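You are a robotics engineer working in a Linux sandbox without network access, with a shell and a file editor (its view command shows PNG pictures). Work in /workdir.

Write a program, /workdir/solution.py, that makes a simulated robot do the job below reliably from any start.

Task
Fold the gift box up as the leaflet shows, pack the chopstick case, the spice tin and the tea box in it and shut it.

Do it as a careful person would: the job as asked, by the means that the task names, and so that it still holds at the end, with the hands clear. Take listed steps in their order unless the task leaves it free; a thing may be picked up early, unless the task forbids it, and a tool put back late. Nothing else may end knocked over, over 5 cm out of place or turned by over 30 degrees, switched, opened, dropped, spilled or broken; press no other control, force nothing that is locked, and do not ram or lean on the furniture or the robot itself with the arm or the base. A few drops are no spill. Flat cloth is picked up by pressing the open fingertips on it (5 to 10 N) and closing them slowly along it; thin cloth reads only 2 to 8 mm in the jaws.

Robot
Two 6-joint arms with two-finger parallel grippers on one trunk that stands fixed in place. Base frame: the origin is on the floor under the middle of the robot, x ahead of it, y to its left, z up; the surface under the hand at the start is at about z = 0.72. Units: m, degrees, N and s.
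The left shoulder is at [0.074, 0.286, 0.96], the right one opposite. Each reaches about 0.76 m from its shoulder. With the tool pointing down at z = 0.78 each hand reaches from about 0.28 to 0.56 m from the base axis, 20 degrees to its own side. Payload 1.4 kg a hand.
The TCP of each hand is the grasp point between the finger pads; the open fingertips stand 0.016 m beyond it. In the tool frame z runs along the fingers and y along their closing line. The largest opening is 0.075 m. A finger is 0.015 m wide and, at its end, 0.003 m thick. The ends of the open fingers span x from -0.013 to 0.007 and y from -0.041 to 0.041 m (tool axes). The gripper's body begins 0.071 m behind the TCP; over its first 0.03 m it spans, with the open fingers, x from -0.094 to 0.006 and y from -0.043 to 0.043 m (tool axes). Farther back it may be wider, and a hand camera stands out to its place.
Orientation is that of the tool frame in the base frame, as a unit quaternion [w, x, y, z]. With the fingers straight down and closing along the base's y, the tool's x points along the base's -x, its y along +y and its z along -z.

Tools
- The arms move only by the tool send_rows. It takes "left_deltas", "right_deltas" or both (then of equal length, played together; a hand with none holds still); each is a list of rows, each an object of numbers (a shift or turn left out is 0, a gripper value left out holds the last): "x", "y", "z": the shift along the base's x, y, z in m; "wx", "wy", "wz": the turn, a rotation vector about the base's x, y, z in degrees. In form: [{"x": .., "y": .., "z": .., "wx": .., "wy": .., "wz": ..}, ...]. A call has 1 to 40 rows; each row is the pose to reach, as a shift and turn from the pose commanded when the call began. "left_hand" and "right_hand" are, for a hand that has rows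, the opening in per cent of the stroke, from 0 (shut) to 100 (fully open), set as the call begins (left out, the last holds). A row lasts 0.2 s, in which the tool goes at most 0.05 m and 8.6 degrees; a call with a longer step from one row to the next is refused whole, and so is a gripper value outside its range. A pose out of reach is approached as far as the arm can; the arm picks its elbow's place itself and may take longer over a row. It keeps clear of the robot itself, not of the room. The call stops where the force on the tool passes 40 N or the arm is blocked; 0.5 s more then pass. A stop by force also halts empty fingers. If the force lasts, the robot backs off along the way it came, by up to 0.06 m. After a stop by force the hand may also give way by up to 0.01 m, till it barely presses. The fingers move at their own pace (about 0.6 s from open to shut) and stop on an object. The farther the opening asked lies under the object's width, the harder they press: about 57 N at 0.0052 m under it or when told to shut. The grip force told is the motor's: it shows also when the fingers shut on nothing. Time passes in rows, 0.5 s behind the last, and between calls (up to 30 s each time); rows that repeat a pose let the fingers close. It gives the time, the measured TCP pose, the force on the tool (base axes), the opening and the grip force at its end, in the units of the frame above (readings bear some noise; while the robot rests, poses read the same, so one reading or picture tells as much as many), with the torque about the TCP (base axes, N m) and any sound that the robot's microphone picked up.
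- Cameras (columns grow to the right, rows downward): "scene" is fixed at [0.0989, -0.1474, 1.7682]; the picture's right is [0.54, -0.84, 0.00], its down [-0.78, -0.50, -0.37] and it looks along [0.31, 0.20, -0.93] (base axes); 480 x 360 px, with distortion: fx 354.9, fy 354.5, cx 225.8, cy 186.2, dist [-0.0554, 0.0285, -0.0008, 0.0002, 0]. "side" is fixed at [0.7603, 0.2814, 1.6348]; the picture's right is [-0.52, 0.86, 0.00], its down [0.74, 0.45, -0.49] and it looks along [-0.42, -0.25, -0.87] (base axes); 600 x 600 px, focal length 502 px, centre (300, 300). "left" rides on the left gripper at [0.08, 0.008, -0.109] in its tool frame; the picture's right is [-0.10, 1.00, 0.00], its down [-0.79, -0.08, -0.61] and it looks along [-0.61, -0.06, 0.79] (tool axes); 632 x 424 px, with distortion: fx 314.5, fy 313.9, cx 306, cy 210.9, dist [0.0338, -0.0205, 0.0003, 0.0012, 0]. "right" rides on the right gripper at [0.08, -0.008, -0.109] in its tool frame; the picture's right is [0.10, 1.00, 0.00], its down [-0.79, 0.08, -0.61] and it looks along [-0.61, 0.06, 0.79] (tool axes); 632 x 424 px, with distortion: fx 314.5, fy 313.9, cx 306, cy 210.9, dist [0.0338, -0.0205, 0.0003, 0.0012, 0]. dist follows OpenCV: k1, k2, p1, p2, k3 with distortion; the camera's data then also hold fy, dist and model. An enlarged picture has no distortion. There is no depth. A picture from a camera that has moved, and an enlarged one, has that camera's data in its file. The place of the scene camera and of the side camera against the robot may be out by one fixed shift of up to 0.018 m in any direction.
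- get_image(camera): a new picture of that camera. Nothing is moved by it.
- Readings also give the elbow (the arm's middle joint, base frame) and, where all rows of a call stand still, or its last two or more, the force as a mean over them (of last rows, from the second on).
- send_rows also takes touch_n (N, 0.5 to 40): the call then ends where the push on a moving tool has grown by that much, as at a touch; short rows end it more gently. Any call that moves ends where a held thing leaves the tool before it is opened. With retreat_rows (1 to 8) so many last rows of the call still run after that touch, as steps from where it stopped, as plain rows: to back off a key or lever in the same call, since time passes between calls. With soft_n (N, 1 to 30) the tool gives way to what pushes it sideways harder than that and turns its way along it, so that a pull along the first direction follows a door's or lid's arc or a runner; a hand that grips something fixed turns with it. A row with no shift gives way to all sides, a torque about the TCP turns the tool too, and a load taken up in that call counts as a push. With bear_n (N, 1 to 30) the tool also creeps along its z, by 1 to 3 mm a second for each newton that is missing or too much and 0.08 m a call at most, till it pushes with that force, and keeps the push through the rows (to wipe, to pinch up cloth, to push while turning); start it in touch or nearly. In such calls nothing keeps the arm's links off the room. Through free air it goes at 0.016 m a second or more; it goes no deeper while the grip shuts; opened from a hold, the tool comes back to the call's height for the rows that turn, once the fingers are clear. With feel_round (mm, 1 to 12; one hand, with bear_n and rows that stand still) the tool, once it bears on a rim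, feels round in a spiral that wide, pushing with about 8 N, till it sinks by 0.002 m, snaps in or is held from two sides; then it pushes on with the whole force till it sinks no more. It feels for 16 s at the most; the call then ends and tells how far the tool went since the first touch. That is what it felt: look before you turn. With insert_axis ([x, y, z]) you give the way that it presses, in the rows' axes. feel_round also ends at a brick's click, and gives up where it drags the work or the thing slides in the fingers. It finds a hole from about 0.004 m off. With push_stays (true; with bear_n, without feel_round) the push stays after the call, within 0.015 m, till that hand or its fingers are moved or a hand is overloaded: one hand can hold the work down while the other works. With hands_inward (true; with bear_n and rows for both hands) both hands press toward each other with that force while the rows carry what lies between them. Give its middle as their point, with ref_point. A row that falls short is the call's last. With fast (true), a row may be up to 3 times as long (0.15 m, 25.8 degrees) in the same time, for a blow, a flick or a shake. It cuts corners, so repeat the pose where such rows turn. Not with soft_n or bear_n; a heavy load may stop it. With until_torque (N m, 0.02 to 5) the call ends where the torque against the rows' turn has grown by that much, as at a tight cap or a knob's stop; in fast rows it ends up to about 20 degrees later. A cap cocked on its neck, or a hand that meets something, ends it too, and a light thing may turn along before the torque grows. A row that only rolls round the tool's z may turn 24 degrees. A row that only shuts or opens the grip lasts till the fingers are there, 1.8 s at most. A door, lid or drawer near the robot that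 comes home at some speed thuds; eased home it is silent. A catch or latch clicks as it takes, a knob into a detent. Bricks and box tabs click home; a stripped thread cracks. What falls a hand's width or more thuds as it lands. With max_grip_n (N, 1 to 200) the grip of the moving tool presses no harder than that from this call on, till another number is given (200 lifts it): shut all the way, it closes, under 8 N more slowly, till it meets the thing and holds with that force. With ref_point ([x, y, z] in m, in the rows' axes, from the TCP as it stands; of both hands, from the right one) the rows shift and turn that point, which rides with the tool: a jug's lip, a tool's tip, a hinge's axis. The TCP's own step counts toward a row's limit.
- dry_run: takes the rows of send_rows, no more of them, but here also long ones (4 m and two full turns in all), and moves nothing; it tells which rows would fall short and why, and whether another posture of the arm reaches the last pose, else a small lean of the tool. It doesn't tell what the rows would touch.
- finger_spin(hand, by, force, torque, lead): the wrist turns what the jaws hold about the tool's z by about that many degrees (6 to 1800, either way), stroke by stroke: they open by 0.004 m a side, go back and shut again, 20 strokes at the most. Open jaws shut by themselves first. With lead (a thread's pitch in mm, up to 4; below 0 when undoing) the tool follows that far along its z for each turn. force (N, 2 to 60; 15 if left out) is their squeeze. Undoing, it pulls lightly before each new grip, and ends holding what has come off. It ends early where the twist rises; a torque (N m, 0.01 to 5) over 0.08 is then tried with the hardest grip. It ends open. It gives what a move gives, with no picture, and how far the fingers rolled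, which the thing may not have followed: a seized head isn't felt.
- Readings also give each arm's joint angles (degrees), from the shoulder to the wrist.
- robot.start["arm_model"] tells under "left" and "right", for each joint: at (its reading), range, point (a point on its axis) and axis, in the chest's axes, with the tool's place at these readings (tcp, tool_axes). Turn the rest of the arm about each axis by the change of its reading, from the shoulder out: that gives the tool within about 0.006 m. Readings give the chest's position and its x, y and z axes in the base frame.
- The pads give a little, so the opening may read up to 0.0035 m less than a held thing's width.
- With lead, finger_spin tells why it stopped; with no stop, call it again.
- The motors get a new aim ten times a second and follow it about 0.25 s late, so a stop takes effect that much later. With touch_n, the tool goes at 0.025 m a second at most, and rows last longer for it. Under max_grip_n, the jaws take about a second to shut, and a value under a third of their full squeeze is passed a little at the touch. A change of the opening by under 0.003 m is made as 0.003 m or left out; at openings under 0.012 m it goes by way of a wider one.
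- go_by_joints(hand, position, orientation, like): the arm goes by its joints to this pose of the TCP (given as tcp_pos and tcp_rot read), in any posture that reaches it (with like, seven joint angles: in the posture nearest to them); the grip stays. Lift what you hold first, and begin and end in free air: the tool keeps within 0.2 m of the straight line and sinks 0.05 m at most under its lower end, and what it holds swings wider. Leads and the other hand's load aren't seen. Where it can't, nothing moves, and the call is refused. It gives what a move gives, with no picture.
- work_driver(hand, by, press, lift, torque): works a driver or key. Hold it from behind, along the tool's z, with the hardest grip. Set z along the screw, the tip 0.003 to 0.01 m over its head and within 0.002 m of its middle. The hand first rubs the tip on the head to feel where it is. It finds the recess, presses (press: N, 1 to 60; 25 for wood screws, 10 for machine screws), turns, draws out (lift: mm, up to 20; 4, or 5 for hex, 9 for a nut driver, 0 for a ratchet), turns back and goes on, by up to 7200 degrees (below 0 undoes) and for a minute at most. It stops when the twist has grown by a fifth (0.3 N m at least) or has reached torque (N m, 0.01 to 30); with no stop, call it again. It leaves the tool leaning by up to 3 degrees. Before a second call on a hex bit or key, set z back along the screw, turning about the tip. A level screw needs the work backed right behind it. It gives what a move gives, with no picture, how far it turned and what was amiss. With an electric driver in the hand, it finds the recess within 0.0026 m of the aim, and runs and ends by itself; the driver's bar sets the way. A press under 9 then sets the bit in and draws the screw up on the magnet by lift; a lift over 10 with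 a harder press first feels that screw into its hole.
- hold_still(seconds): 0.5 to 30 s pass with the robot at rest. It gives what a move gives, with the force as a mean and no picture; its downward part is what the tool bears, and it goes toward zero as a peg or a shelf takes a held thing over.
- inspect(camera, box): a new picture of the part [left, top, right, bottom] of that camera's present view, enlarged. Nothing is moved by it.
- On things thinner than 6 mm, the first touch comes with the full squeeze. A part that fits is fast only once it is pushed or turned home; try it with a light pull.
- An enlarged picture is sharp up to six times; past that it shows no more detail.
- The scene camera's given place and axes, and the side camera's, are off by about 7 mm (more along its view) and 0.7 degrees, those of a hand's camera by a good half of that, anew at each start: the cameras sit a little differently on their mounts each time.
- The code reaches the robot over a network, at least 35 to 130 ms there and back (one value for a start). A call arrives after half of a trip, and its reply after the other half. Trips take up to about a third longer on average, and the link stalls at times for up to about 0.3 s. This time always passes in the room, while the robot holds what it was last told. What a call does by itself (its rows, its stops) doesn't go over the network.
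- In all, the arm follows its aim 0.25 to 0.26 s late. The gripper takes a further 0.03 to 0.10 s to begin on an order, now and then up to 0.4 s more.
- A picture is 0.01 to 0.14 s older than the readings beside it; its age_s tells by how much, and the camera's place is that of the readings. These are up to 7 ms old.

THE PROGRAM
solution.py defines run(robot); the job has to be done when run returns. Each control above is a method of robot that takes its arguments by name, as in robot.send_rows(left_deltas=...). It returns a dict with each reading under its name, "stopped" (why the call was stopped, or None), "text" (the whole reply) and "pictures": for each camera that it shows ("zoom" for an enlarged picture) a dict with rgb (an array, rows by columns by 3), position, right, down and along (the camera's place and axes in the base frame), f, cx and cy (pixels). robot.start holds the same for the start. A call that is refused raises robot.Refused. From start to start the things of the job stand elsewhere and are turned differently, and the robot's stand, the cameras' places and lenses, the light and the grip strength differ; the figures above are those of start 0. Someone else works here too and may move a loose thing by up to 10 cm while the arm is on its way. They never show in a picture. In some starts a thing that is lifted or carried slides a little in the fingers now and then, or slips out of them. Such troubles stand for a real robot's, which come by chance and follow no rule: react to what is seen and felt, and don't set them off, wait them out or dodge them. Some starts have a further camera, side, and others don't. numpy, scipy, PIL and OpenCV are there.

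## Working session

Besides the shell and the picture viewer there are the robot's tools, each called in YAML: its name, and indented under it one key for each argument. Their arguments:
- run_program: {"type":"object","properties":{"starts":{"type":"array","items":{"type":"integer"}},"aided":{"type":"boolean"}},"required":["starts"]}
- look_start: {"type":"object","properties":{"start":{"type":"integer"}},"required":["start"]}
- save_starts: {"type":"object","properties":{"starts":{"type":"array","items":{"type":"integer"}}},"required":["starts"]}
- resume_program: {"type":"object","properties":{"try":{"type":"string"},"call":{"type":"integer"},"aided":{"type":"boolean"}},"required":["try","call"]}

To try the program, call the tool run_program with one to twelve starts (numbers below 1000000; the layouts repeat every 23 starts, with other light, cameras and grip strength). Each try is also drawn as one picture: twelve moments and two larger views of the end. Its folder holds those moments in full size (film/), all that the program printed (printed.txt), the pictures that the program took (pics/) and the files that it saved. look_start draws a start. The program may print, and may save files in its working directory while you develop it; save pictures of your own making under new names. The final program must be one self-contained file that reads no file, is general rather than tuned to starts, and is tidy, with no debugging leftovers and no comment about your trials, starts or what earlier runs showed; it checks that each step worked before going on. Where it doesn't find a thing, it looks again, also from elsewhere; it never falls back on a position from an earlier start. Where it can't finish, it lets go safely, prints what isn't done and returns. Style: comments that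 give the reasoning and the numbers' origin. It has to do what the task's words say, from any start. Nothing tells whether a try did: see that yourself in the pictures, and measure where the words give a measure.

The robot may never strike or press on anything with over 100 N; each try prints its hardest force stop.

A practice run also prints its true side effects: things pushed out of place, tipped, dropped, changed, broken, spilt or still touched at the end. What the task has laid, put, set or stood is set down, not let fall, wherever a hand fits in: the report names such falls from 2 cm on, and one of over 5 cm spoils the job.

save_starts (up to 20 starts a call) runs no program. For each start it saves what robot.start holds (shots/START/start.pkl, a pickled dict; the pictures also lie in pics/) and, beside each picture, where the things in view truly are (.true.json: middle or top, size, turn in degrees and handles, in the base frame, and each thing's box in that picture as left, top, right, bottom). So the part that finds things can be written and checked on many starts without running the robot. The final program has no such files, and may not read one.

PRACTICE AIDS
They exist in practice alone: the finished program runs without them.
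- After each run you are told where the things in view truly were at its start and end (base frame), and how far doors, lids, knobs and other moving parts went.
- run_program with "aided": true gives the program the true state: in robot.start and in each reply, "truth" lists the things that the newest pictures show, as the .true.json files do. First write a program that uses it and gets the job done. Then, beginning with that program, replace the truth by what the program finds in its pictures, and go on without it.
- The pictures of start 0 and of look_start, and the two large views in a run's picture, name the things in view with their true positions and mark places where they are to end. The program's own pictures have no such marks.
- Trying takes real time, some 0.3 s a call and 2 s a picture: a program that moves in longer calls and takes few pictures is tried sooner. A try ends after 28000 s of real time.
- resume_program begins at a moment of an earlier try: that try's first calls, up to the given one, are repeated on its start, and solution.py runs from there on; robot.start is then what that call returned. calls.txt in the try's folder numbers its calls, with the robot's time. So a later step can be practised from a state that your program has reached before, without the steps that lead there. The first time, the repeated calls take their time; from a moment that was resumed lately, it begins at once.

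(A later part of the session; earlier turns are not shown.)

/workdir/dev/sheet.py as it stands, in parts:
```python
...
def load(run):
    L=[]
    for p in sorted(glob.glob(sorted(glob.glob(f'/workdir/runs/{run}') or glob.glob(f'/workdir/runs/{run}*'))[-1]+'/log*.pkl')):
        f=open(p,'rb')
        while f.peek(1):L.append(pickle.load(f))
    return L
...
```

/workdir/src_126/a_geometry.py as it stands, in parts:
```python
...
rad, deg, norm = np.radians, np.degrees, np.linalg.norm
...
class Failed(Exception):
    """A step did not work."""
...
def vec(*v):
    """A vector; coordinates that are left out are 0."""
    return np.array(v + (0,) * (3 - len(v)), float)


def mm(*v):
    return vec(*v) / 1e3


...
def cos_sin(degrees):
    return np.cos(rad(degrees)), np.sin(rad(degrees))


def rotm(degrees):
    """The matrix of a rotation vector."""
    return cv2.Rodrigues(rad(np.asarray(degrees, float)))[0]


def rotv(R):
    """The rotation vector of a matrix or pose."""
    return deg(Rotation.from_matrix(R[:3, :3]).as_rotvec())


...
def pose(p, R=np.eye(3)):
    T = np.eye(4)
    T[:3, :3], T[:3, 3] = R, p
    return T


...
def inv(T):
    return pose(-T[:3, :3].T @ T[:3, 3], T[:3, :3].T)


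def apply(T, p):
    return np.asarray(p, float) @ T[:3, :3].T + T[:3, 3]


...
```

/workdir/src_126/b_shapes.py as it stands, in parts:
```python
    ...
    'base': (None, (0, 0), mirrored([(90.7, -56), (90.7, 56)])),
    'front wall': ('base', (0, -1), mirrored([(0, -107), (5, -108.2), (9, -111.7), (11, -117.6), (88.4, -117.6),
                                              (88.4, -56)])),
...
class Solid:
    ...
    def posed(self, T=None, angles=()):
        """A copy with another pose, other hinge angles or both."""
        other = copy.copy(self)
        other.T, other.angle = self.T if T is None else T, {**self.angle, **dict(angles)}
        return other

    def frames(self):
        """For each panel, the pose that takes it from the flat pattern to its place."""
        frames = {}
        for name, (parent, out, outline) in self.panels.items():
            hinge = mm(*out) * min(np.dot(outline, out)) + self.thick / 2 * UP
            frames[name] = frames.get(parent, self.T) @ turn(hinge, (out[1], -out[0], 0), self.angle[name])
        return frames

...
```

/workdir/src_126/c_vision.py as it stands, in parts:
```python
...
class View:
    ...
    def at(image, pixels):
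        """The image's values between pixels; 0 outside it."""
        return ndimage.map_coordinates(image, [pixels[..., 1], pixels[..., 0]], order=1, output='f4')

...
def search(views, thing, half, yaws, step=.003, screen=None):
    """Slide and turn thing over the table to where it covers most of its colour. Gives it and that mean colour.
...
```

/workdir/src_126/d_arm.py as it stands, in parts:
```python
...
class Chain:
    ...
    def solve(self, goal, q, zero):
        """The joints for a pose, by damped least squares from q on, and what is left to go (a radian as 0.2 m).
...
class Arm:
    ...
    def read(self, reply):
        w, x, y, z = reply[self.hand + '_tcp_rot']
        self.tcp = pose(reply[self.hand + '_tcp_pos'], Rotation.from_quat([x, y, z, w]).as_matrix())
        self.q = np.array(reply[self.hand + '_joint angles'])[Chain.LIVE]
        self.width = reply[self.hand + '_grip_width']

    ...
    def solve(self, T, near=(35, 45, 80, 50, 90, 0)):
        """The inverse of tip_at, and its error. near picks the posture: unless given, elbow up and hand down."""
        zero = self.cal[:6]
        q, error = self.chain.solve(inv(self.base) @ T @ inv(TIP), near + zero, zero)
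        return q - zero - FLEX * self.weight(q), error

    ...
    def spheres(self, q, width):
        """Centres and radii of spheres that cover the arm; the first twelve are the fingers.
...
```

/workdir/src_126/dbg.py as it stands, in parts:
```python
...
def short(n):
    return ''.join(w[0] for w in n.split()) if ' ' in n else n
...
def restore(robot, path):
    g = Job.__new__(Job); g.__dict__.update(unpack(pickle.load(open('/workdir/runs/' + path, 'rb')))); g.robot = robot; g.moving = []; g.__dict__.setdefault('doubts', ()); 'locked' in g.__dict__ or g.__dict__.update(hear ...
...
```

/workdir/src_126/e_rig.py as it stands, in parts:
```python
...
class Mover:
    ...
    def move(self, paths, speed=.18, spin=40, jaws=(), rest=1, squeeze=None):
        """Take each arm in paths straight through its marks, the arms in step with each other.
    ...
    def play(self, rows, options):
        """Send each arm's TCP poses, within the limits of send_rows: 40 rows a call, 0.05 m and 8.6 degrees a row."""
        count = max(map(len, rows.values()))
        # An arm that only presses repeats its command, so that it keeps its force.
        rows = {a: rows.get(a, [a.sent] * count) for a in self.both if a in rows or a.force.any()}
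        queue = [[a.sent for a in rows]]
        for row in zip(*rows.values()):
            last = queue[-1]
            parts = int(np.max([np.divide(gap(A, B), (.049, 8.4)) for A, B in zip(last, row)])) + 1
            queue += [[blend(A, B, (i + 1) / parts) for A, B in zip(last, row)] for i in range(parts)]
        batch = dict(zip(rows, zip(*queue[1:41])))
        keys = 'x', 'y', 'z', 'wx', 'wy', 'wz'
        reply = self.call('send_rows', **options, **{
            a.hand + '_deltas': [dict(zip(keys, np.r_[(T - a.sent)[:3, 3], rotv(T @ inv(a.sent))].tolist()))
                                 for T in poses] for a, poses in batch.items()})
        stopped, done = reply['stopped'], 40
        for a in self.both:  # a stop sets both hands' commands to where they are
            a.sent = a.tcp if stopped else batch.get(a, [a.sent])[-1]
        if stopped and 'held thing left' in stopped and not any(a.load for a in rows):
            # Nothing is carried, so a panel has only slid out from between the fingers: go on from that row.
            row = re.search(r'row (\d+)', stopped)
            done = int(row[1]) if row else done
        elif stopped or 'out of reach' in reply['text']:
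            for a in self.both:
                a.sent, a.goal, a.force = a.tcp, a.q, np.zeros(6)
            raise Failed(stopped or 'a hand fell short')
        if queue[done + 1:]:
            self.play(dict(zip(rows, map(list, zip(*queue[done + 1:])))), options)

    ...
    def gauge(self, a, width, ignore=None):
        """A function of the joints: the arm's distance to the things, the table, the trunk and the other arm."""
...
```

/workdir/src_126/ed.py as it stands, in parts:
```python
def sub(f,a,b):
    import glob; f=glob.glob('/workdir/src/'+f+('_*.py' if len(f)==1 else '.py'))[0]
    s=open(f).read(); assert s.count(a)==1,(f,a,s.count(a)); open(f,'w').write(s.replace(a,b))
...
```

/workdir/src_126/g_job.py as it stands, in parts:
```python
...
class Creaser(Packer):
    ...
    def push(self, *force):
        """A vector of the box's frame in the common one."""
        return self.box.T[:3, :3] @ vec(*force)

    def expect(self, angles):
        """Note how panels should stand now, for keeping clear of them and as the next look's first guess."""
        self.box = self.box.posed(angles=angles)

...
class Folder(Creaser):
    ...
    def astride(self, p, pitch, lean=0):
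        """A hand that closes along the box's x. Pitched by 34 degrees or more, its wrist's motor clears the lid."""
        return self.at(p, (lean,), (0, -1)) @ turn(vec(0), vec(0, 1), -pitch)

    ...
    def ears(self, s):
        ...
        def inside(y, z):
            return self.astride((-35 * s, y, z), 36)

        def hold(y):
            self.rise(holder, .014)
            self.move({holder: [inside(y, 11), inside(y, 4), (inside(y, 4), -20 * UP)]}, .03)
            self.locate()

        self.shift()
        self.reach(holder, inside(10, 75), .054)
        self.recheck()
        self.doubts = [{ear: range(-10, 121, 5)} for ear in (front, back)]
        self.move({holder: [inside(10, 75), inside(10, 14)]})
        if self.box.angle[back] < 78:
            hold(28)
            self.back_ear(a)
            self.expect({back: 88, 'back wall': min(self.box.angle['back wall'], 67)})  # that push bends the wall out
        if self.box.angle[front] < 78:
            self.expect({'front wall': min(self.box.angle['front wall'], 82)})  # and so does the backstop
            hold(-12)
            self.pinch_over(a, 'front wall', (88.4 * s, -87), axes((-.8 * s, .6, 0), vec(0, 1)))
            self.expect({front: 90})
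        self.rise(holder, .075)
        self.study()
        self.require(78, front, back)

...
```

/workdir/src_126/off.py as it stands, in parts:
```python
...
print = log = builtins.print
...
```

View /workdir/dev/t.png

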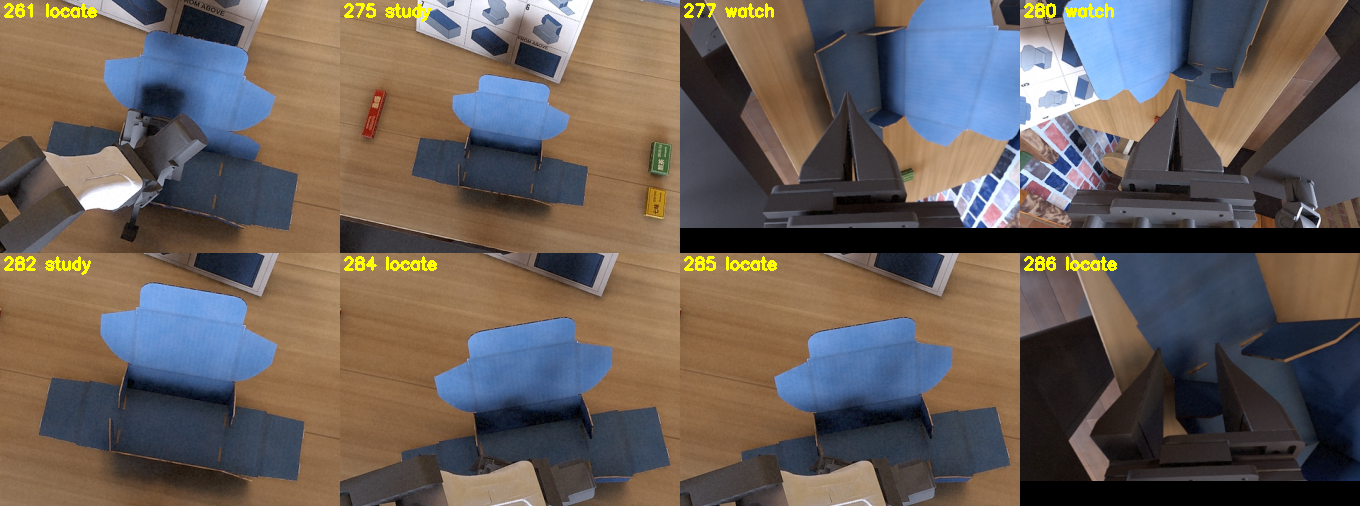

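```bash
cd /workdir && cat > /tmp/a.py <<'E'
exec(open('/workdir/src/off.py').read())
g=restore(None,'127_start2005/cp_walls.pkl')
for e in load('127_start2005'):
    if e['n']>240 and 'tips' in e:
        print(e['n'],e['tag'],*[((T-a.park)[:3,3]*1e3,rotv(T@inv(a.park))) for T,a in zip(e['tips'],g.both)])
print([a.hand for a in g.both])
E
python3 /tmp/a.py; cat src/d_arm.py; grep -l "out of reach" runs/1[01]*/out.txt runs/12*/out.txt runs/09*/out.txt runs/08*/out.txt
```

```text
248 study (array([-0.7,  0.8,  2. ]), array([ 0.6, -0.1,  0.1])) (array([-1.4,  0.4,  0.7]), array([ 0. , -0. , -0.3]))
250 watch (array([ 172.2, -454.1,   50.4]), array([ 12. , -10.6, -37.6])) (array([-1.1,  1.3,  0.8]), array([ 0.2, -0.2,  0.2]))
253 watch (array([ 0.3, -0.4, -0.2]), array([ 0.1, -0.5, -0. ])) (array([176.3, 450. ,  53.1]), array([-11.8, -10.6,  37.7]))
255 study (array([ 0.3, -0.4, -0.2]), array([ 0.1, -0.5, -0. ])) (array([-1.3,  1.8,  0.6]), array([0.2, 0.1, 0. ]))
257 locate (array([ 175.8, -462.6, -140.5]), array([ -7.7, -16.9,  49.9])) (array([-1. ,  2.5,  0.6]), array([ 0.3, -0. ,  0.1]))
261 locate (array([ 194. , -462.8, -208.1]), array([ -7.8, -16.3,  49.4])) (array([-1. ,  2.5,  0.6]), array([ 0.3, -0. ,  0.1]))
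275 study (array([-65.6,  34.7, -62.9]), array([13.7,  5.6, -3.5])) (array([5.6, 4.4, 0.3]), array([-0.4, -0.7, -0.2]))
277 watch (array([  70.3, -398.7,  -18. ]), array([ 25. ,  -8.7, -39.3])) (array([5.2, 4.9, 0.3]), array([-0.3, -0.7,  0.2]))
280 watch (array([-65.7,  35.5, -57.7]), array([14. ,  5.2, -3.8])) (array([136.6, 474.1,  51.7]), array([ -9.8, -11. ,  37.5]))
282 study (array([-65.7,  35.5, -57.7]), array([14. ,  5.2, -3.8])) (array([4.4, 5.5, 0.7]), array([ 0.2, -0.9, -0.4]))
284 locate (array([  14.7, -425.8, -187.3]), array([ 30.8,   6.6, -39.9])) (array([4.5, 5.4, 1.1]), array([ 0.1, -1. , -0.3]))
285 locate (array([  14.7, -425.8, -187.3]), array([ 30.8,   6.6, -39.9])) (array([4.5, 5.4, 1.1]), array([ 0.1, -1. , -0.3]))
286 locate (array([  14.7, -425.8, -187.3]), array([ 30.8,   6.6, -39.9])) (array([4.5, 5.4, 1.1]), array([ 0.1, -1. , -0.3]))
['left', 'right']
# -------------------------------------------------------------------------------------------------------------- one arm

class Chain:
    """Kinematics of one arm, from the robot's arm_model. Of the seven joints listed there, the third is fixed."""
    LIVE = [0, 1, 3, 4, 5, 6]

    def __init__(self, start, hand):
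        model, chest = start['arm_model'][hand], np.array(start['chest position'])
        self.at, self.range, self.point, self.axis = (
            np.array(model[key], float)[self.LIVE] for key in ('at', 'range', 'point', 'axis'))
        self.point, self.axis = self.point + chest, unit(self.axis)
        self.range[2, 0] = 18  # with less bend the elbow is all but straight, and may flip
        x, _, z = np.array(model['tool_axes'])
        self.tool = pose(model['tcp'] + chest, axes(z, x))

    def links(self, q):
        """The TCP's pose, and a point on and the direction of each joint's axis."""
        T, points, directions = np.eye(4), [], []
        for point, axis, angle in zip(self.point, self.axis, q - self.at):
            points.append(apply(T, point))
            directions.append(T[:3, :3] @ axis)
            T = T @ turn(point, axis, angle)
        return T @ self.tool, np.array(points), np.array(directions)

    def jacobian(self, q):
        T, points, directions = self.links(q)
        return T, np.vstack([np.cross(directions, T[:3, 3] - points).T, directions.T])

    def solve(self, goal, q, zero):
        """The joints for a pose, by damped least squares from q on, and what is left to go (a radian as 0.2 m).

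        zero shifts the joints' ranges; a joint that runs into its limit is taken out of the step.
        """
        scale, (low, high) = np.array([1, 1, 1, .2, .2, .2]), self.range.T + zero
        for _ in range(40):
            T, J = self.jacobian(q)
            error = np.r_[(goal - T)[:3, 3], rad(rotv(goal @ inv(T)))] * scale
            if norm(error) < 2e-4:
                break
            J = J * scale[:, None]
            for _ in range(2):
                step = deg(J.T @ np.linalg.solve(J @ J.T + 1e-4 * np.eye(6), error))
                J = J * np.where(step > 0, q < high, q > low)
            if abs(step).max() < .005:
                break
            q = np.clip(q + step * min(1, 25 / abs(step).max()), low, high)
        return q, norm(error)


TIP = pose(.016 * UP)  # hand poses are those of the fingertips, which stand 16 mm beyond the TCP

# The joints of this type of arm, from shoulder to wrist. The first four rows are identified from how a joint's
# reading trails its command, the last two from how the hand's camera moves against the readings.
STIFF = rad([80, 80, 80, 15, 10, 10])           # N m for each degree between command and reading
RUB = np.array([.4, .62, .62, .8, .8, 1])       # degrees by which friction holds a joint back,
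RUB_LOAD = np.array([0, .09, .08, .3, 1.1, 0])  # and so many more for each N m of weight on it
SAG = np.array([0, -.2, -.12, -.08, 0, 0])      # degrees of command that make up for a steady droop
FLEX = np.array([0, .065, .03, .45, .9, 0])     # degrees for each N m that it bends unseen by the reading
LASH = np.array([.18, .09, .03, .05, .1, .11])  # half its backlash in degrees

SWEEP = np.array([1, 1, .8, .6, .5, .75])  # weighs a degree of each joint by how much of the arm it swings


class Arm:
    """One arm; s is 1 for the right and -1 for the left.

    q holds the joints as read, goal the joints as wanted, and sent the TCP pose last commanded. way tells in which
    sense each joint last moved, force the force and torque that the hand is set to exert. load is the item in the
    jaws, posed in the fingertips' frame, and source the hand's pose where it was taken.
    """
    # cal holds the errors of the six joints' zeros, then of the arm's base and of the camera's mount, each as a shift
    # in mm and a turn. The spreads follow the tolerances in the robot's description; the base pitches under the arm.
    GUESS = np.array([0.] * 6 + [0, 0, 0, 0, -.9, 0] + [0] * 6)
    SPREAD = np.array([1, 1, 1, 4, 3, 3] + [20, 20, 15, .4, .4, 1] + [3, 3, 4, .4, .4, .4])

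    def __init__(self, start, s):
        self.s, self.hand = s, SIDE[s]
        self.chain = Chain(start, self.hand)
        self.cal, self.sights = self.GUESS.copy(), []
        self.way, self.force = np.zeros(6), np.zeros(6)
        self.read(start)
        self.sent, self.goal = self.tcp, self.q
        self.mount = inv(self.tcp @ TIP) @ View(start['pictures'][self.hand]).T
        # Parked, the hand waits beside its shoulder, clear of the work and of the scene camera's view of it.
        self.park = pose((.25, -.5 * s, .93), axes((.2, .25 * s, -1), vec(-.8, -s)))
        self.load = self.source = None

    def read(self, reply):
        w, x, y, z = reply[self.hand + '_tcp_rot']
        self.tcp = pose(reply[self.hand + '_tcp_pos'], Rotation.from_quat([x, y, z, w]).as_matrix())
        self.q = np.array(reply[self.hand + '_joint angles'])[Chain.LIVE]
        self.width = reply[self.hand + '_grip_width']

    def weight(self, q):
        """Gravity's torque on each joint. The links' masses are estimates; FLEX and RUB_LOAD are scaled to them."""
        T, P, A = self.chain.links(q)
        centres = np.array([P[0], (P[1] + P[2]) / 2, (P[2] + P[3]) / 2, P[4], P[5], apply(T, mm(-35, 0, -85))])
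        masses = np.array([0, 1.3, .9, .45, .35, .6])
        lever = np.array([masses[j:] @ (centres[j:] - P[j]) for j in range(6)])
        return 9.81 * (lever[:, 0] * A[:, 1] - lever[:, 1] * A[:, 0])

    @property
    def base(self):
        """The pose that takes the arm's own frame to the common one."""
        return pose(self.cal[6:9] / 1e3) @ turn(self.chain.point[0], self.cal[9:12], 1)

    @property
    def eye(self):
        """The camera's pose in the fingertips' frame."""
        return self.mount @ pose(self.cal[12:15] / 1e3, rotm(self.cal[15:]))

    def tip_at(self, q, way=0):
        """Where the fingertips truly are when the joints read q."""
        return self.base @ self.chain.links(q + self.cal[:6] + FLEX * self.weight(q) - LASH * way)[0] @ TIP

    @property
    def tip(self):
        return self.tip_at(self.q, self.way)

    @property
    def wanted(self):
        return self.tip_at(self.goal)

    @property
    def parked(self):
        return gap(self.wanted, self.park)[0] < .01

    @property
    def laden(self):
        """Whether the load is still in the jaws. The pads give by up to 3.5 mm, so 6 mm less means that it is gone."""
        return self.load is not None and self.width > self.load.width - .006

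    def outward(self, point):
        """The level line from the arm's base to a point."""
        return (point - apply(self.base, self.chain.point[0])) * (1, 1, 0)

    def solve(self, T, near=(35, 45, 80, 50, 90, 0)):
        """The inverse of tip_at, and its error. near picks the posture: unless given, elbow up and hand down."""
        zero = self.cal[:6]
        q, error = self.chain.solve(inv(self.base) @ T @ inv(TIP), near + zero, zero)
        return q - zero - FLEX * self.weight(q), error

    def room(self, T):
        """Degrees to the nearest joint limit at this pose; -1 if it is out of reach."""
        q, error = self.solve(T)
        return -1 if error > 1e-3 else min((q - self.chain.range[:, 0]).min(), (self.chain.range[:, 1] - q).min())

    def spheres(self, q, width):
        """Centres and radii of spheres that cover the arm; the first twelve are the fingers.

        The hand's (x, y, z, radius in mm from the fingertips) follow the gripper's given sizes and its outline: two
        triangular fingers, the body, its motor, and the camera on its stalk.
        """
        T, P, A = self.chain.links(q + self.cal[:6])
        w = width * 500
        jaw = [(-2, w + 1, -7, 8), (-9, w + 2, -24, 14), (-8, w + 6, -48, 15), (-36, w + 6, -50, 16),
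               (-55, w + 8, -66, 18), (-12, w + 8, -68, 18)] + [(x, 25 + w / 2, -88, 22) for x in (-14, -44, -74)]
        hand = np.array([(x, s * y, z, r) for x, y, z, r in jaw for s in (-1, 1)]
                        + [(-14, 0, -88, 22), (-44, 0, -120, 32), (-44, 0, -160, 34), (85, 0, -132, 26)]
                        + [(x, 0, -138, 14) for x in (5, 30, 55)]) / 1e3
        motor = A[4] * np.sign(A[4] @ np.cross(P[4] - P[3], np.cross(UP, P[3] - P[0])))  # sticks out of the wrist
        links = np.vstack([np.linspace(P[4] + .06 * motor, P[4], 3), (P[3] + P[4]) / 2,
                           np.linspace(P[3], P[2], 6), np.linspace(P[2], P[1], 6)[1:4]])
        return (np.vstack([apply(self.base @ T @ TIP, hand[:, :3]), apply(self.base, links)]),
                np.r_[hand[:, 3], [.04] * len(links)])

    def calibrate(self):
        """Fit the arm's errors to its sights of the flat box. Gives each sight's misfit in standard deviations."""
        def misfit(cal):
            self.cal = cal
            errors, base, eye = [(cal - self.GUESS) / self.SPREAD], self.base, TIP @ self.eye
            for q, T, weights in self.sights:
                E = inv(T) @ base @ self.chain.links(q + cal[:6])[0] @ eye
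                e = weights @ np.r_[E[:3, 3], rotv(E)]
                errors.append(e / (1 + e @ e / 30) ** .25)  # so that one false sight can't spoil the rest
            return np.concatenate(errors)

        best = least_squares(misfit, self.cal, method='lm', xtol=1e-4, ftol=1e-4).x
        return norm(misfit(best)[18:].reshape(-1, 6), axis=1)


runs/127_start2005/out.txt
runs/096_start29/out.txt
runs/096_start32/out.txt
runs/096_start54/out.txt
runs/085_start1/out.txt
runs/085_start11/out.txt
runs/088_start6/out.txt
```

```bash
cd /workdir; cat > /tmp/a.py <<'E'
exec(open('/workdir/src/off.py').read())
for d in sorted(glob.glob('/workdir/runs/123_*')+glob.glob('/workdir/runs/109_*')+glob.glob('/workdir/runs/106_*')):
    r=d.split('/')[-1]
    g=restore(None,r+'/cp_cal.pkl'); out=[]
    for e in load(r):
        if e['n']>50 and e['tag']=='study':
            out.append('%d:%.0f,%.0f'%(e['n'],*[norm((T-a.park)[:3,3])*1e3 for T,a in zip(e['tips'],g.both)]))
    ev=[l[:40].strip() for l in open(d+'/out.txt') if l.startswith('!') and 'heard' not in l[:12]]
    print(r,[o for o in out if max(map(int,o.split(':')[1].split(',')))>3],ev[:6])
E
python3 /tmp/a.py 2>&1 | cut -c1-420
```

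```text
106_start100 ['76:1,7', '111:10,3', '130:8,1', '234:1,11', '452:2,8', '487:2,7'] []
106_start101 ['153:1,4', '247:4,3'] []
106_start102 ['199:2,4', '289:4,3', '481:13,1'] []
106_start103 [] []
106_start104 ['134:4,2', '221:3,4', '259:4,1', '266:5,3', '279:5,4', '327:7,3', '441:4,2', '448:5,4', '470:6,3', '477:5,3', '499:4,2', '506:5,3', '518:5,2', '525:4,2'] ['!247 stopped in row 2 (left hand): the f']
106_start105 ['152:4,1', '200:4,4', '493:6,2', '520:4,2', '533:4,2', '540:4,2'] []
106_start37 [] []
106_start48 ['141:2,4', '220:4,3', '252:4,3', '414:2,5', '483:2,7'] []
106_start55 ['113:2,8', '120:4,3', '139:2,5', '151:4,3', '158:6,2', '277:3,5', '470:3,4', '490:4,5', '510:3,4'] []
106_start59 ['184:4,2', '210:4,2', '359:4,2', '528:4,2'] ['!102 stopped in row 1 (right hand): the']
106_start68 ['129:4,5', '170:5,6', '235:4,1', '260:6,3', '267:3,5', '439:2,4', '461:6,2'] []
106_start85 ['141:1,4', '170:2,4', '253:4,4', '424:1,7', '446:4,2'] []
109_start106 [] ['!459 stopped in row 3 (left hand): the h']
109_start107 ['95:3,6', '102:2,4', '156:2,5', '168:2,4', '175:1,6', '255:5,4', '262:2,4', '294:2,4'] []
109_start108 ['115:4,3', '163:4,3', '415:2,4', '444:7,1', '486:2,4'] []
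109_start114 ['517:1,4'] []
109_start115 ['126:4,1', '155:4,3', '162:4,3', '416:1,5', '438:4,2'] []
109_start116 ['102:2,4', '128:4,4', '147:6,1', '169:4,4', '429:3,7', '451:5,2', '458:3,4'] []
109_start117 ['95:2,5', '442:1,4'] []
109_start118 [] []
109_start119 ['142:2,4', '190:4,1', '442:1,7', '471:12,2', '478:1,4'] []
109_start120 ['185:1,4', '275:9,2', '522:1,5'] ['!405 stopped in row 3 (left hand): the h']
109_start121 ['264:4,3', '296:4,3', '519:3,4', '534:3,6', '541:1,4'] []
109_start122 ['116:2,8', '135:1,4', '183:12,2', '248:4,2', '435:3,4', '503:3,4', '510:4,2'] []
123_start1013 ['96:1,4', '144:2,4', '195:3,4', '234:1,4', '433:4,3', '446:4,3', '453:1,6', '466:1,6'] []
123_start1014 ['110:4,3', '209:4,2', '241:2,4', '443:4,2', '456:4,3'] []
123_start1015 ['148:2,7', '531:2,4'] []
123_start1016 ['139:2,4', '146:11,6', '164:4,3', '199:3,5', '218:4,3', '225:1,5', '237:4,4', '244:3,9', '273:4,4', '329:4,2', '560:2,4', '579:5,2', '592:5,2', '599:6,2'] []
123_start1017 [] []
123_start1018 ['146:3,4', '165:2,4', '172:4,2', '474:4,2', '481:4,2', '523:2,4', '543:3,4', '550:4,3'] []
123_start1019 ['116:3,4', '123:4,1', '164:4,4', '222:4,1', '229:4,2', '425:4,3', '432:3,6', '461:4,3', '474:4,2', '481:4,2', '496:4,3', '503:4,2'] []
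123_start1026 ['104:1,4', '123:4,5', '145:4,1', '152:4,2', '202:4,4', '234:4,2', '481:5,1', '494:5,2'] []
123_start1027 ['79:3,10', '133:4,1', '159:1,12', '181:4,2', '188:2,4', '246:3,5'] []
123_start1028 ['116:2,4', '123:2,4', '135:5,1', '142:4,5', '164:12,5', '171:4,3', '254:4,4', '425:1,4', '461:3,4', '481:2,5', '494:2,4'] []
123_start1034 ['161:4,2', '173:4,2', '192:2,4', '221:5,2', '285:5,2', '310:4,4', '504:3,8', '553:3,4'] ['!85 stopped in row 1 (right hand): the h']
123_start1053 ['159:3,4', '459:3,4', '528:1,4'] []
```

```bash
cd /workdir && cat runs/0[6-9]*/out.txt runs/1[01]*/out.txt runs/12[0-6]*/out.txt | grep '^!' | sed -E 's/^![0-9]+ //; s/[0-9]+(\.[0-9]+)?/N/g' | sort | uniq -c | sort -rn | cut -c1-330 | head -30
cat > /tmp/a.py <<'E'
exec(open('/workdir/src/off.py').read())
for d in sorted(glob.glob('/workdir/runs/127_*')+glob.glob('/workdir/runs/123_*')+glob.glob('/workdir/runs/109_*')):
    r=d.split('/')[-1]
    g=restore(None,r+'/cp_walls.pkl'); g.box=g.box.posed(g.stand); out=[]
    for s in -1,1:
        a,h=g.arm[s],g.arm[-s]; wall=g.box.frames()['back wall']
        def behind(angle, r=35):
            (c, n), t = cos_sin(angle), np.interp(angle, (40, 160), (0, 1))
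            way = vec(*cos_sin(20 * t)) * (-s, 1, 0)
            return pose(apply(wall, mm(s * (88.4 + r * c + 4 * n), 90 - 18 * t, r * n - 5 * c - 3)), rotm(g.push(10)) @ g.at((0,), (57 - 9 * t) * way, -way)[:3, :3])
        qh=h.solve(g.astride((-35*s,28,4),36))[0]
        for ang in 140,160:
            qa=a.solve(behind(ang))[0]; ca,ch=a.cal,h.cal; a.cal=h.cal=np.zeros(18)
            P,ra=a.spheres(qa,0); Q,rh=h.spheres(qh,.054); a.cal,h.cal=ca,ch
            D=norm(P[:,None]-Q,axis=2)-ra[:,None]-rh; D[:12]=1; i,j=np.unravel_index(D.argmin(),D.shape); out.append('%d(%d,%d)'%(D.min()*1e3,i,j))
    print(r,'bw %.0f'%g.box.angle['back wall'],*out)
E
python3 /tmp/a.py
```

```text
    155 heard: click, click
     21 the right upper arm leant on something, up to N N
     15 stopped in row N (right hand): the held thing left the tool; the commanded pose is now the measured one
     12 left hand out of reach, approached as far as the arm can: row N (row N: the arm would meet the robot's body; short by N m and N degrees)
     11 stopped in row N (left hand): the held thing left the tool; the commanded pose is now the measured one
      9 stopped in row N (right hand): the force on the tool passed its limit at N N (the readings are from after the stop); the commanded pose is now the me
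      6 right hand out of reach, approached as far as the arm can: row N (row N: the arm would meet the robot's body; short by N m and N degrees)
      5 stopped in row N (left hand): the force on the tool passed its limit at N N (the readings are from after the stop); the commanded pose is now the mea
      5 left hand out of reach, approached as far as the arm can: row N (row N: the arm would meet the other arm; short by N m and N degrees)
      3 right hand out of reach, approached as far as the arm can: row N (row N: the arm would meet the other arm; short by N m and N degrees)
      2 the right forearm leant on something, up to N N
      2 the left upper arm leant on something, up to N N
      2 the left forearm leant on something, up to N N
      1 stopped in row N (left hand): the force on the tool passed its limit at N N (the readings are from after the stop); the commanded pose is now the me
      1 left hand out of reach, approached as far as the arm can: row N (row N: joint N at its end (N is at the shoulder); short by N m and N degrees)
      1 heard: thud
109_start106 bw 83 28(16,15) 14(16,15) 40(16,25) 26(17,14)
109_start107 bw 80 38(16,15) 23(16,15) 27(17,14) 13(17,14)
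109_start108 bw 79 37(17,25) 33(17,25) 28(17,14) 16(17,14)
109_start114 bw 80 40(17,25) 35(25,25) 31(17,14) 18(17,14)
109_start115 bw 81 31(16,15) 16(16,15) 37(17,14) 22(17,14)
109_start116 bw 80 21(16,15) 7(16,15) 30(17,14) 15(17,14)
109_start117 bw 80 32(16,15) 18(16,15) 42(17,14) 27(17,14)
109_start118 bw 79 28(16,15) 14(16,15) 37(17,14) 22(17,14)
109_start119 bw 77 14(16,15) 3(16,15) 22(16,25) 16(25,25)
109_start120 bw 80 34(16,15) 19(16,15) 31(17,16) 16(17,16)
109_start121 bw 78 41(25,25) 27(25,25) 32(17,14) 19(17,14)
109_start122 bw 82 35(16,15) 20(16,15) 31(17,14) 17(17,14)
123_start1013 bw 80 22(16,15) 7(16,15) 30(17,14) 15(17,14)
123_start1014 bw 77 31(16,15) 17(16,15) 40(17,26) 28(17,14)
123_start1015 bw 80 27(16,15) 13(16,15) 39(17,14) 24(17,14)
123_start1016 bw 78 15(16,15) 4(16,15) 23(16,25) 17(25,25)
123_start1017 bw 78 35(16,15) 20(16,15) 32(17,16) 16(17,16)
123_start1018 bw 76 41(17,25) 27(25,25) 32(17,14) 18(17,14)
123_start1019 bw 79 33(16,15) 18(16,15) 30(17,14) 16(17,14)
123_start1026 bw 79 27(16,15) 14(16,15) 39(16,25) 27(17,14)
123_start1027 bw 80 37(16,15) 22(16,15) 28(17,14) 13(17,14)
123_start1028 bw 79 37(17,25) 33(17,25) 28(17,14) 15(17,14)
123_start1034 bw 77 40(17,25) 36(25,25) 32(17,14) 19(17,14)
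123_start1053 bw 80 39(16,13) 24(16,15) 37(17,14) 23(17,14)
127_start2005 bw 77 15(16,15) 4(16,15) 23(16,25) 16(25,25)
127_start2019 bw 79 40(25,25) 26(25,25) 37(17,14) 23(17,14)
```

```bash
cd /workdir && grep -c "leant on" runs/*/out.txt | grep -v ':0'; grep -h "leant on" runs/1*/out.txt | head; cat src/ed.py
```

```text
runs/048_start4/out.txt:3
runs/055_start4/out.txt:1
runs/071_start8/out.txt:4
runs/088_start39/out.txt:8
runs/088_start6/out.txt:8
runs/096_start32/out.txt:2
runs/096_start36/out.txt:5
def sub(f,a,b):
    import glob; f=glob.glob('/workdir/src/'+f+('_*.py' if len(f)==1 else '.py'))[0]
    s=open(f).read(); assert s.count(a)==1,(f,a,s.count(a)); open(f,'w').write(s.replace(a,b))
def redef(f,name,new):
    import glob,re; f=glob.glob('/workdir/src/'+f+('_*.py' if len(f)==1 else '.py'))[0]; s=open(f).read()
    m=re.search(r'^( {0,4})def %s\(.*\n((\1 .*)?\n)*'%name,s,re.M); old=m[0]; tail=len(old)-len(old.rstrip('\n'))
    open(f,'w').write(s.replace(old,new.strip('\n')+'\n'*tail if new else ''))
```

```bash
cd /workdir && cat > /tmp/a.py <<'E'
exec(open('/workdir/src/off.py').read())
for r in '127_start2005','109_start116','109_start107':
  g=restore(None,r+'/cp_walls.pkl'); g.box=g.box.posed(g.stand)
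  for pitch,x,w,dl,rr in (36,35,54,9,35),(30,35,54,9,35),(42,35,54,9,35),(36,38,48,9,35),(36,35,54,7,35),(36,35,54,9,31),(36,37,50,8,32):
    out=[]
    for s in -1,1:
        a,h=g.arm[s],g.arm[-s]; wall=g.box.frames()['back wall']
        def behind(angle, r=35):
            (c, n), t = cos_sin(angle), np.interp(angle, (40, 160), (0, 1))
            way = vec(*cos_sin(20 * t)) * (-s, 1, 0)
            return pose(apply(wall, mm(s * (88.4 + r * c + 4 * n), 90 - 18 * t, r * n - 5 * c - 3)), rotm(g.push(10)) @ g.at((0,), (57 - dl * t) * way, -way)[:3, :3])
        qh=h.solve(g.astride((-x*s,28,4),pitch))[0]
        qa=a.solve(behind(160,rr))[0]; tab=g.gauge(a,0)(qa)[1]; ca,ch=a.cal,h.cal; a.cal=h.cal=np.zeros(18)
        P,ra=a.spheres(qa,0); Q,rh=h.spheres(qh,w/1e3); a.cal,h.cal=ca,ch
        D=norm(P[:,None]-Q,axis=2)-ra[:,None]-rh; D[:12]=1
        for k in np.argsort(D.ravel())[:3]:
            i,j=np.unravel_index(k,D.shape); out.append('%d(%d,%d)'%(D[i,j]*1e3,i,j))
        out.append('tab %d |'%(tab*1e3))
    print(r,pitch,x,w,dl,rr,*out)
E
python3 /tmp/a.py
```

```text
127_start2005 36 35 54 9 35 4(16,15) 4(16,17) 13(16,9) tab 12 | 16(25,25) 20(16,25) 23(26,25) tab 12 |
127_start2005 30 35 54 9 35 3(16,15) 8(16,17) 14(16,13) tab 12 | 20(25,25) 24(16,26) 24(16,25) tab 12 |
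127_start2005 42 35 54 9 35 3(16,17) 8(16,15) 12(16,9) tab 12 | 19(25,25) 19(17,26) 21(26,25) tab 12 |
127_start2005 36 38 48 9 35 9(16,15) 9(16,17) 19(16,9) tab 12 | 20(25,25) 22(16,25) 26(26,25) tab 12 |
127_start2005 36 35 54 7 35 7(16,15) 8(16,17) 16(16,9) tab 7 | 22(25,25) 23(16,25) 27(16,26) tab 6 |
127_start2005 36 35 54 9 31 8(16,17) 8(16,15) 16(16,9) tab 12 | 20(25,25) 23(16,25) 26(26,25) tab 12 |
127_start2005 36 37 50 8 32 12(16,15) 12(16,17) 21(16,9) tab 9 | 24(25,25) 25(16,25) 30(16,26) tab 9 |
109_start116 36 35 54 9 35 7(16,15) 14(16,17) 16(16,13) tab 12 | 15(17,14) 17(25,25) 22(17,16) tab 12 |
109_start116 30 35 54 9 35 10(16,15) 12(16,13) 13(25,25) tab 12 | 14(25,25) 19(17,14) 21(17,12) tab 12 |
109_start116 42 35 54 9 35 7(16,15) 8(16,17) 21(16,13) tab 12 | 14(17,14) 15(17,16) 25(15,14) tab 12 |
109_start116 36 38 48 9 35 11(16,15) 18(16,17) 19(16,13) tab 12 | 19(17,14) 20(25,25) 25(17,16) tab 12 |
109_start116 36 35 54 7 35 10(16,15) 18(16,17) 18(16,13) tab 6 | 19(17,14) 23(25,25) 25(17,16) tab 6 |
109_start116 36 35 54 9 31 10(16,15) 17(16,17) 19(16,13) tab 11 | 18(17,14) 22(25,25) 24(17,16) tab 11 |
109_start116 36 37 50 8 32 14(16,15) 20(16,17) 22(16,13) tab 9 | 22(17,14) 25(25,25) 27(17,16) tab 9 |
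109_start107 36 35 54 9 35 23(16,15) 28(16,13) 30(16,17) tab 11 | 13(17,14) 17(17,16) 23(17,12) tab 12 |
109_start107 30 35 54 9 35 27(16,13) 27(16,15) 32(25,25) tab 11 | 15(17,14) 20(17,12) 25(17,16) tab 12 |
109_start107 42 35 54 9 35 21(16,15) 23(16,17) 31(14,15) tab 11 | 13(17,16) 14(17,14) 26(17,8) tab 12 |
109_start107 36 38 48 9 35 27(16,15) 32(16,13) 34(16,17) tab 11 | 17(17,14) 21(17,16) 27(17,12) tab 12 |
109_start107 36 35 54 7 35 27(16,15) 31(16,13) 34(16,17) tab 6 | 17(17,14) 22(17,16) 26(17,12) tab 6 |
109_start107 36 35 54 9 31 26(16,15) 31(16,13) 33(16,17) tab 11 | 16(17,14) 20(17,16) 27(17,12) tab 11 |
109_start107 36 37 50 8 32 29(16,15) 34(16,13) 36(16,17) tab 9 | 20(17,14) 24(17,16) 30(17,12) tab 9 |
```

```bash
cd /workdir && cat > /tmp/e.py <<'E'
exec(open('/workdir/src/ed.py').read())
sub('e','''        stopped, done = reply['stopped'], 40
        for a in self.both:  # a stop sets both hands' commands to where they are
            a.sent = a.tcp if stopped else batch.get(a, [a.sent])[-1]
        if stopped and 'held thing left' in stopped and not any(a.load for a in rows):
            # Nothing is carried, so a panel has only slid out from between the fingers: go on from that row.
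            row = re.search(r'row (\\d+)', stopped)
            done = int(row[1]) if row else done
        elif stopped or 'out of reach' in reply['text']:
            for a in self.both:
                a.sent, a.goal, a.force = a.tcp, a.q, np.zeros(6)
            raise Failed(stopped or 'a hand fell short')
''','''        stopped, short = reply['stopped'] or '', re.findall(r'(\\w+) hand out of reach', reply['text'])
        last_row = re.search(r'row (\\d+)', reply['text'] if short else stopped)
        done = int(last_row[1]) if last_row else 40
        for a in self.both:  # a stop sets both hands' commands to where they are; falling short, only that hand's
            a.sent = a.tcp if stopped or a.hand in short else batch.get(a, [a.sent])[:done][-1]
        # If nothing is carried, what has left the tool is only a panel that slid out from between the fingers.
        harmless = 'held thing left' in stopped and not any(a.load for a in rows)
        if short or stopped and not harmless:
            for a in self.both:
                a.goal, a.force = a.q, np.zeros(6)
            raise Failed(stopped or f'the {short[0]} hand fell short')
''')
sub('g','''        self.doubts = [{ear: range(-10, 121, 5)} for ear in (front, back)]
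        self.move({holder: [inside(10, 75), inside(10, 14)]})
''','''        self.doubts = [{back: range(-10, 121, 5)}]
        self.move({holder: [inside(10, 75), inside(10, 14)]})
''')
sub('g','''        if self.box.angle[front] < 78:
            self.expect({'front wall\'''','''        self.doubts.insert(0, {front: range(-10, 121, 5)})
        if self.box.angle[front] < 78:
            self.expect({'front wall\'''')
E
python3 /tmp/e.py; grep -n "def scan" -A22 src/c_vision.py; src/mk 127_start2005/walls/side
```

```text
163:def scan(views, box, ranges):
164-    """The box with those of the guessed hinge angles that the pictures bear out best.
165-
166-    Edge points that show count for a guess, less .4 for each that should, so that neither hiding an edge nor showing
167-    many pays. So does each 5 mm cell of card that the guess covers, and each cell of wood counts against it.
168-    """
169-    cards = [view.colour(box) * view.clear / (.005 * view.f[0] / norm((view.T - box.T)[:3, 3])) ** 2 for view in views]
170-
171-    def agreement(other):
172-        total = 0
173-        for view, card in zip(views, cards):
174-            _, _, pixels, normals, outline = view.edges(other)
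175-            offset, found = view.find_edges(other, pixels, normals, outline, 4)
176-            shadow = np.zeros_like(view.clear)
177-            for F, corners in zip(other.frames().values(), other.corners):
178-                cv2.fillPoly(shadow, [view.project(apply(F, corners)).round().astype('i4')], 1)
179-            total += found @ (1 - (offset / 6) ** 2) - .4 * outline.sum() + (shadow * card).sum()
180-        return total
181-
182-    guesses = (dict(zip(ranges, angles)) for angles in itertools.product(*ranges.values()))
183-    return max(box, *(box.posed(angles=angles) for angles in guesses), key=agreement)
184-
185-
```

resume_program:
  try: "127_start2005"
  call: 197
  aided: true

```text
start 2005: the program ran to its end; ended at 1110 s after 286 calls; force stops 0; side effects: none; picture: runs/128_start2005/film.png
truly, at the start (base frame, m): gift box middle [0.332, 0.069, 0.721], turned -90.0 degrees; chopstick case middle [0.431, 0.337, 0.728], turned 170.0 degrees; gift box inside top [0.336, 0.069, 0.722], turned -90.0 degrees; spice tin middle [0.288, -0.252, 0.729], turned 9.0 degrees; tea box middle [0.471, -0.228, 0.729], turned 17.0 degrees; gift box left back ear middle [0.418, 0.182, 0.721], turned to 0.0 degrees (shut 90.0, open 0.0); gift box right inner wall middle [0.332, -0.119, 0.721], turned to 0.0 degrees (shut 90.0, open 0.0); gift box left wall top middle [0.333, 0.224, 0.721], turned to 0.0 degrees (shut 90.0, open 0.0); gift box left outer wall middle [0.333, 0.191, 0.721], turned to -0.0 degrees (shut 90.0, open 0.0); gift box left inner wall middle [0.333, 0.257, 0.721], turned to 0.0 degrees (shut 90.0, open 0.0); gift box right wall top middle [0.332, -0.087, 0.721], turned to 0.0 degrees (shut 90.0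, open 0.0); gift box right outer wall middle [0.332, -0.053, 0.721], turned to -0.0 degrees (shut 90.0, open 0.0); gift box left lid wing middle [0.507, 0.174, 0.721], turned to 0.0 degrees (shut 90.0, open 0.0); gift box right back ear middle [0.417, -0.045, 0.721], turned to 0.0 degrees (shut 90.0, open 0.0); gift box back wall middle [0.419, 0.068, 0.721], turned to -0.0 degrees (shut 90.0, open 0.0); gift box left front ear middle [0.247, 0.182, 0.721], turned to -0.0 degrees (shut 90.0, open 0.0)
truly, at the end (base frame, m): gift box middle [0.409, 0.008, 0.721], turned -90.0 degrees; chopstick case middle [0.439, 0.373, 0.728], turned -180.0 degrees; gift box inside top [0.413, 0.008, 0.722], turned -90.0 degrees; spice tin middle [0.36, -0.37, 0.729], turned 1.0 degrees; tea box middle [0.475, -0.37, 0.729], turned 0.0 degrees; gift box left inner wall middle [0.408, 0.196, 0.721], turned to 0.1 degrees (shut 90.0, open 0.0); gift box left wall top middle [0.408, 0.164, 0.721], turned to -0.0 degrees (shut 90.0, open 0.0)
truly, parts that move: gift box left back ear turns from 90 (shut) to 0 (open) degrees: 0 at the start, -4.9 to 156 on the way, 87.6 at the end; gift box right inner wall turns from 90 (shut) to 0 (open) degrees: 0 at the start, 0 to 108.9 on the way, 91.2 at the end; gift box left wall top turns from 90 (shut) to 0 (open) degrees: 0 at the start, -0.1 to 0 on the way, -0 at the end; gift box left outer wall turns from 90 (shut) to 0 (open) degrees: -0 at the start, -0 to 7.7 on the way, 0 at the end; gift box left inner wall turns from 90 (shut) to 0 (open) degrees: 0 at the start, 0 to 0.1 on the way, 0.1 at the end; gift box right wall top turns from 90 (shut) to 0 (open) degrees: 0 at the start, -0.1 to 103.7 on the way, 89.3 at the end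; gift box right outer wall turns from 90 (shut) to 0 (open) degrees: -0 at the start, -0 to 90.4 on the way, 89.6 at the end; gift box left lid wing turns from 90 (shut) to 0 (open) degrees: 0 at the start, -5.3 to 0.1 on the way, -1.1 at the end
```

```bash
cd /workdir && src/l | head -70
```

```text
== 128_start2005
#199 locate 230 0.84 err [-0.1 0.1 -0. ]
#205 shifted left 8 L [50 5 41] e[1 -1 -1] w2
#210 locate 400 0.92 err [0.2 -0.6 -0.1]
#212 locate 320 0.92 err [0.4 -0.4 -0.2]
#217 shifted left 11 L [4 -51 42] e[-1 1 0] w2
#222 locate 397 0.93 err [-0.2 -0.9 0. ]
#224 locate 326 0.95 err [0.3 -1. -0.2]
#228 locate 323 0.93 err [0.4 -0.9 -0.1]
#230 half L [-102 34 33] e[-4 1 -2] R [33 22 -1] e[-2 -5 -5] w54
#231 ear L [-56 45 18] e[1 -2 -1] R [33 22 -1] e[-2 -5 -5] w54
#235 locate 264 0.88 err [0.3 -0.9 -0.3]
#237 round L [-70 -54 34] e[5 1 2] w52 R [37 -18 -1] e[2 -5 -4] w54
#241 pinch L [-55 -55 30] e[0 0 -2] w11 R [35 -13 4] e[0 0 0] w54
#254 locate 587 0.73 err [0.5 -0.2 -0.5] lfe 95 lbe 89
#256 locate 236 0.86 err [0.3 -0.3 -0.4]
#260 locate 234 0.84 err [0.1 -0.3 -0.3] lfe 95/87
#262 half L [-31 30 2] e[-1 -2 -2] w54 R [103 43 36] e[4 4 -2]
!263 right hand out of reach, approached as far as the arm can: row 4 (row 4: the arm would meet the other arm; short by 0.007 m and 2.0 degrees)
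ears: the right hand fell short
!264 right hand out of reach, approached as far as the arm can: row 1 (row 1: the arm would meet the other arm; short by 0.007 m and 1.0 degrees)
!265 right hand out of reach, approached as far as the arm can: row 1 (row 1: the arm would meet the other arm; short by 0.007 m and 1.0 degrees)
#281 locate 583 0.66 err [0. -0.6 0.3] rbe 83
#283 locate 255 0.74 err [0.1 -0.5 -0.1] lfe 95/86
#287 locate 284 0.86 err [0.2 -0.5 -0.1] lfe 95/74
#289 round L [-38 -14 2] e[-3 -3 -2] w54 R [67 -47 35] e[-9 8 3] w52
ears: the right hand is off its path
#307 locate 713 0.79 err [0.6 0. -0.1] rfe 61 rbe 84
#309 locate 313 0.85 err [0.3 -0.5 -0.2] lfe 95/74
#313 locate 337 0.86 err [0.4 -0.4 -0.2] lfe 95/74
#315 round L [-39 -15 2] e[-4 -3 -2] w54 R [65 -47 35] e[-10 8 3] w52
ears: the right hand is off its path
#333 locate 689 0.78 err [0.7 -0.4 -0.5] rfe 67 rbe 83
#335 locate 267 0.84 err [0.2 -0.5 -0.3] lfe 95/69
#341 shifted left 11 L [-8 -48 44] e[-1 0 2] w2
#346 locate 394 0.91 err [0.7 -0.5 -0.2]
#348 locate 306 0.88 err [0.5 -0.5 -0.2] fw 81/90 lfe 95/69
#352 locate 313 0.88 err [0.5 -0.3 -0.2] lfe 95/69
#354 round L [-40 -15 2] e[-5 -3 -2] w54 R [67 -45 35] e[-9 9 3] w52
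ears: the right hand is off its path
#372 locate 609 0.69 err [0.6 -0.4 0.2] rfe 67 rbe 83
#374 locate 266 0.77 err [0.3 -0.5 -0.1] lfe 95/69
#378 locate 300 0.82 err [0.4 -0.5 -0.1] lfe 95/69
#380 round L [-38 -15 2] e[-3 -3 -2] w54 R [67 -47 36] e[-9 8 4] w52
ears: the right hand is off its path
#398 locate 670 0.73 err [0.8 -0.7 -0.5] rfe 69 rbe 83
#400 locate 275 0.83 err [0.4 -0.7 -0.1] lfe 95/69
#406 shifted left 11 L [-9 -51 44] e[-2 -3 2] w2
#411 locate 397 0.91 err [0.1 -1.1 0.1]
#413 locate 306 0.88 err [0.2 -0.8 -0.2] fw 81/90 lfe 95/69
#417 locate 304 0.80 err [0.4 -0.3 -0.2] lfe 95/69
#419 round L [-40 -14 2] e[-6 -3 -2] w54 R [67 -46 35] e[-9 7 3] w52
#423 pinch L [-37 -10 4] e[-3 2 -1] w54 R [53 -51 29] e[-2 4 -3] w11
#436 locate 606 0.68 err [-0.1 -0.1 -0.1] rfe 91 rbe 83
CHECKPOINT ears 436 t=1006 06:26:32
#438 locate 260 0.78 err [-0.4 0.8 -0.4] lfe 95/69
#444 prod L [-90 10 4] e[-1 -2 1] w25 R [112 95 95] e[-4 5 -5]
#447 gripped L [-89 12 5] e[-1 -1 0] w1 R [112 95 95] e[-4 5 -5]
#448 clamped L [-89 12 5] e[-1 -1 0] w1 R [158 110 99] e[-2 5 -1]
#449 locate 339 0.94 err [-0.1 -0.2 -0.3] bw 88/87 lfe 95/88
#455 under L [-90 13 4] e[-3 -2 -1] w1 R [186 -1 61] e[0 3 -3] w36
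#456 up L [-90 13 4] e[-3 -2 -1] w1 R [104 3 71] e[-1 6 -3] w36
#457 open L [-90 13 4] e[-3 -2 -1] w1 R [78 0 54] e[-1 4 -6] w36
#459 in L [-90 13 4] e[-3 -2 -1] w1 R [77 9 27] e[1 -1 -7] w30
#464 narrow R [69 19 16] e[-9 9 2] w30
#465 shut R [73 22 18] e[-16 12 3] w6
#466 pry R [75 19 11] e[-17 7 3] w9
#467 pry R [76 19 11] e[-18 7 2] w12
!468 heard: click, click
#468 pry R [77 19 11] e[-18 7 1] w14
```

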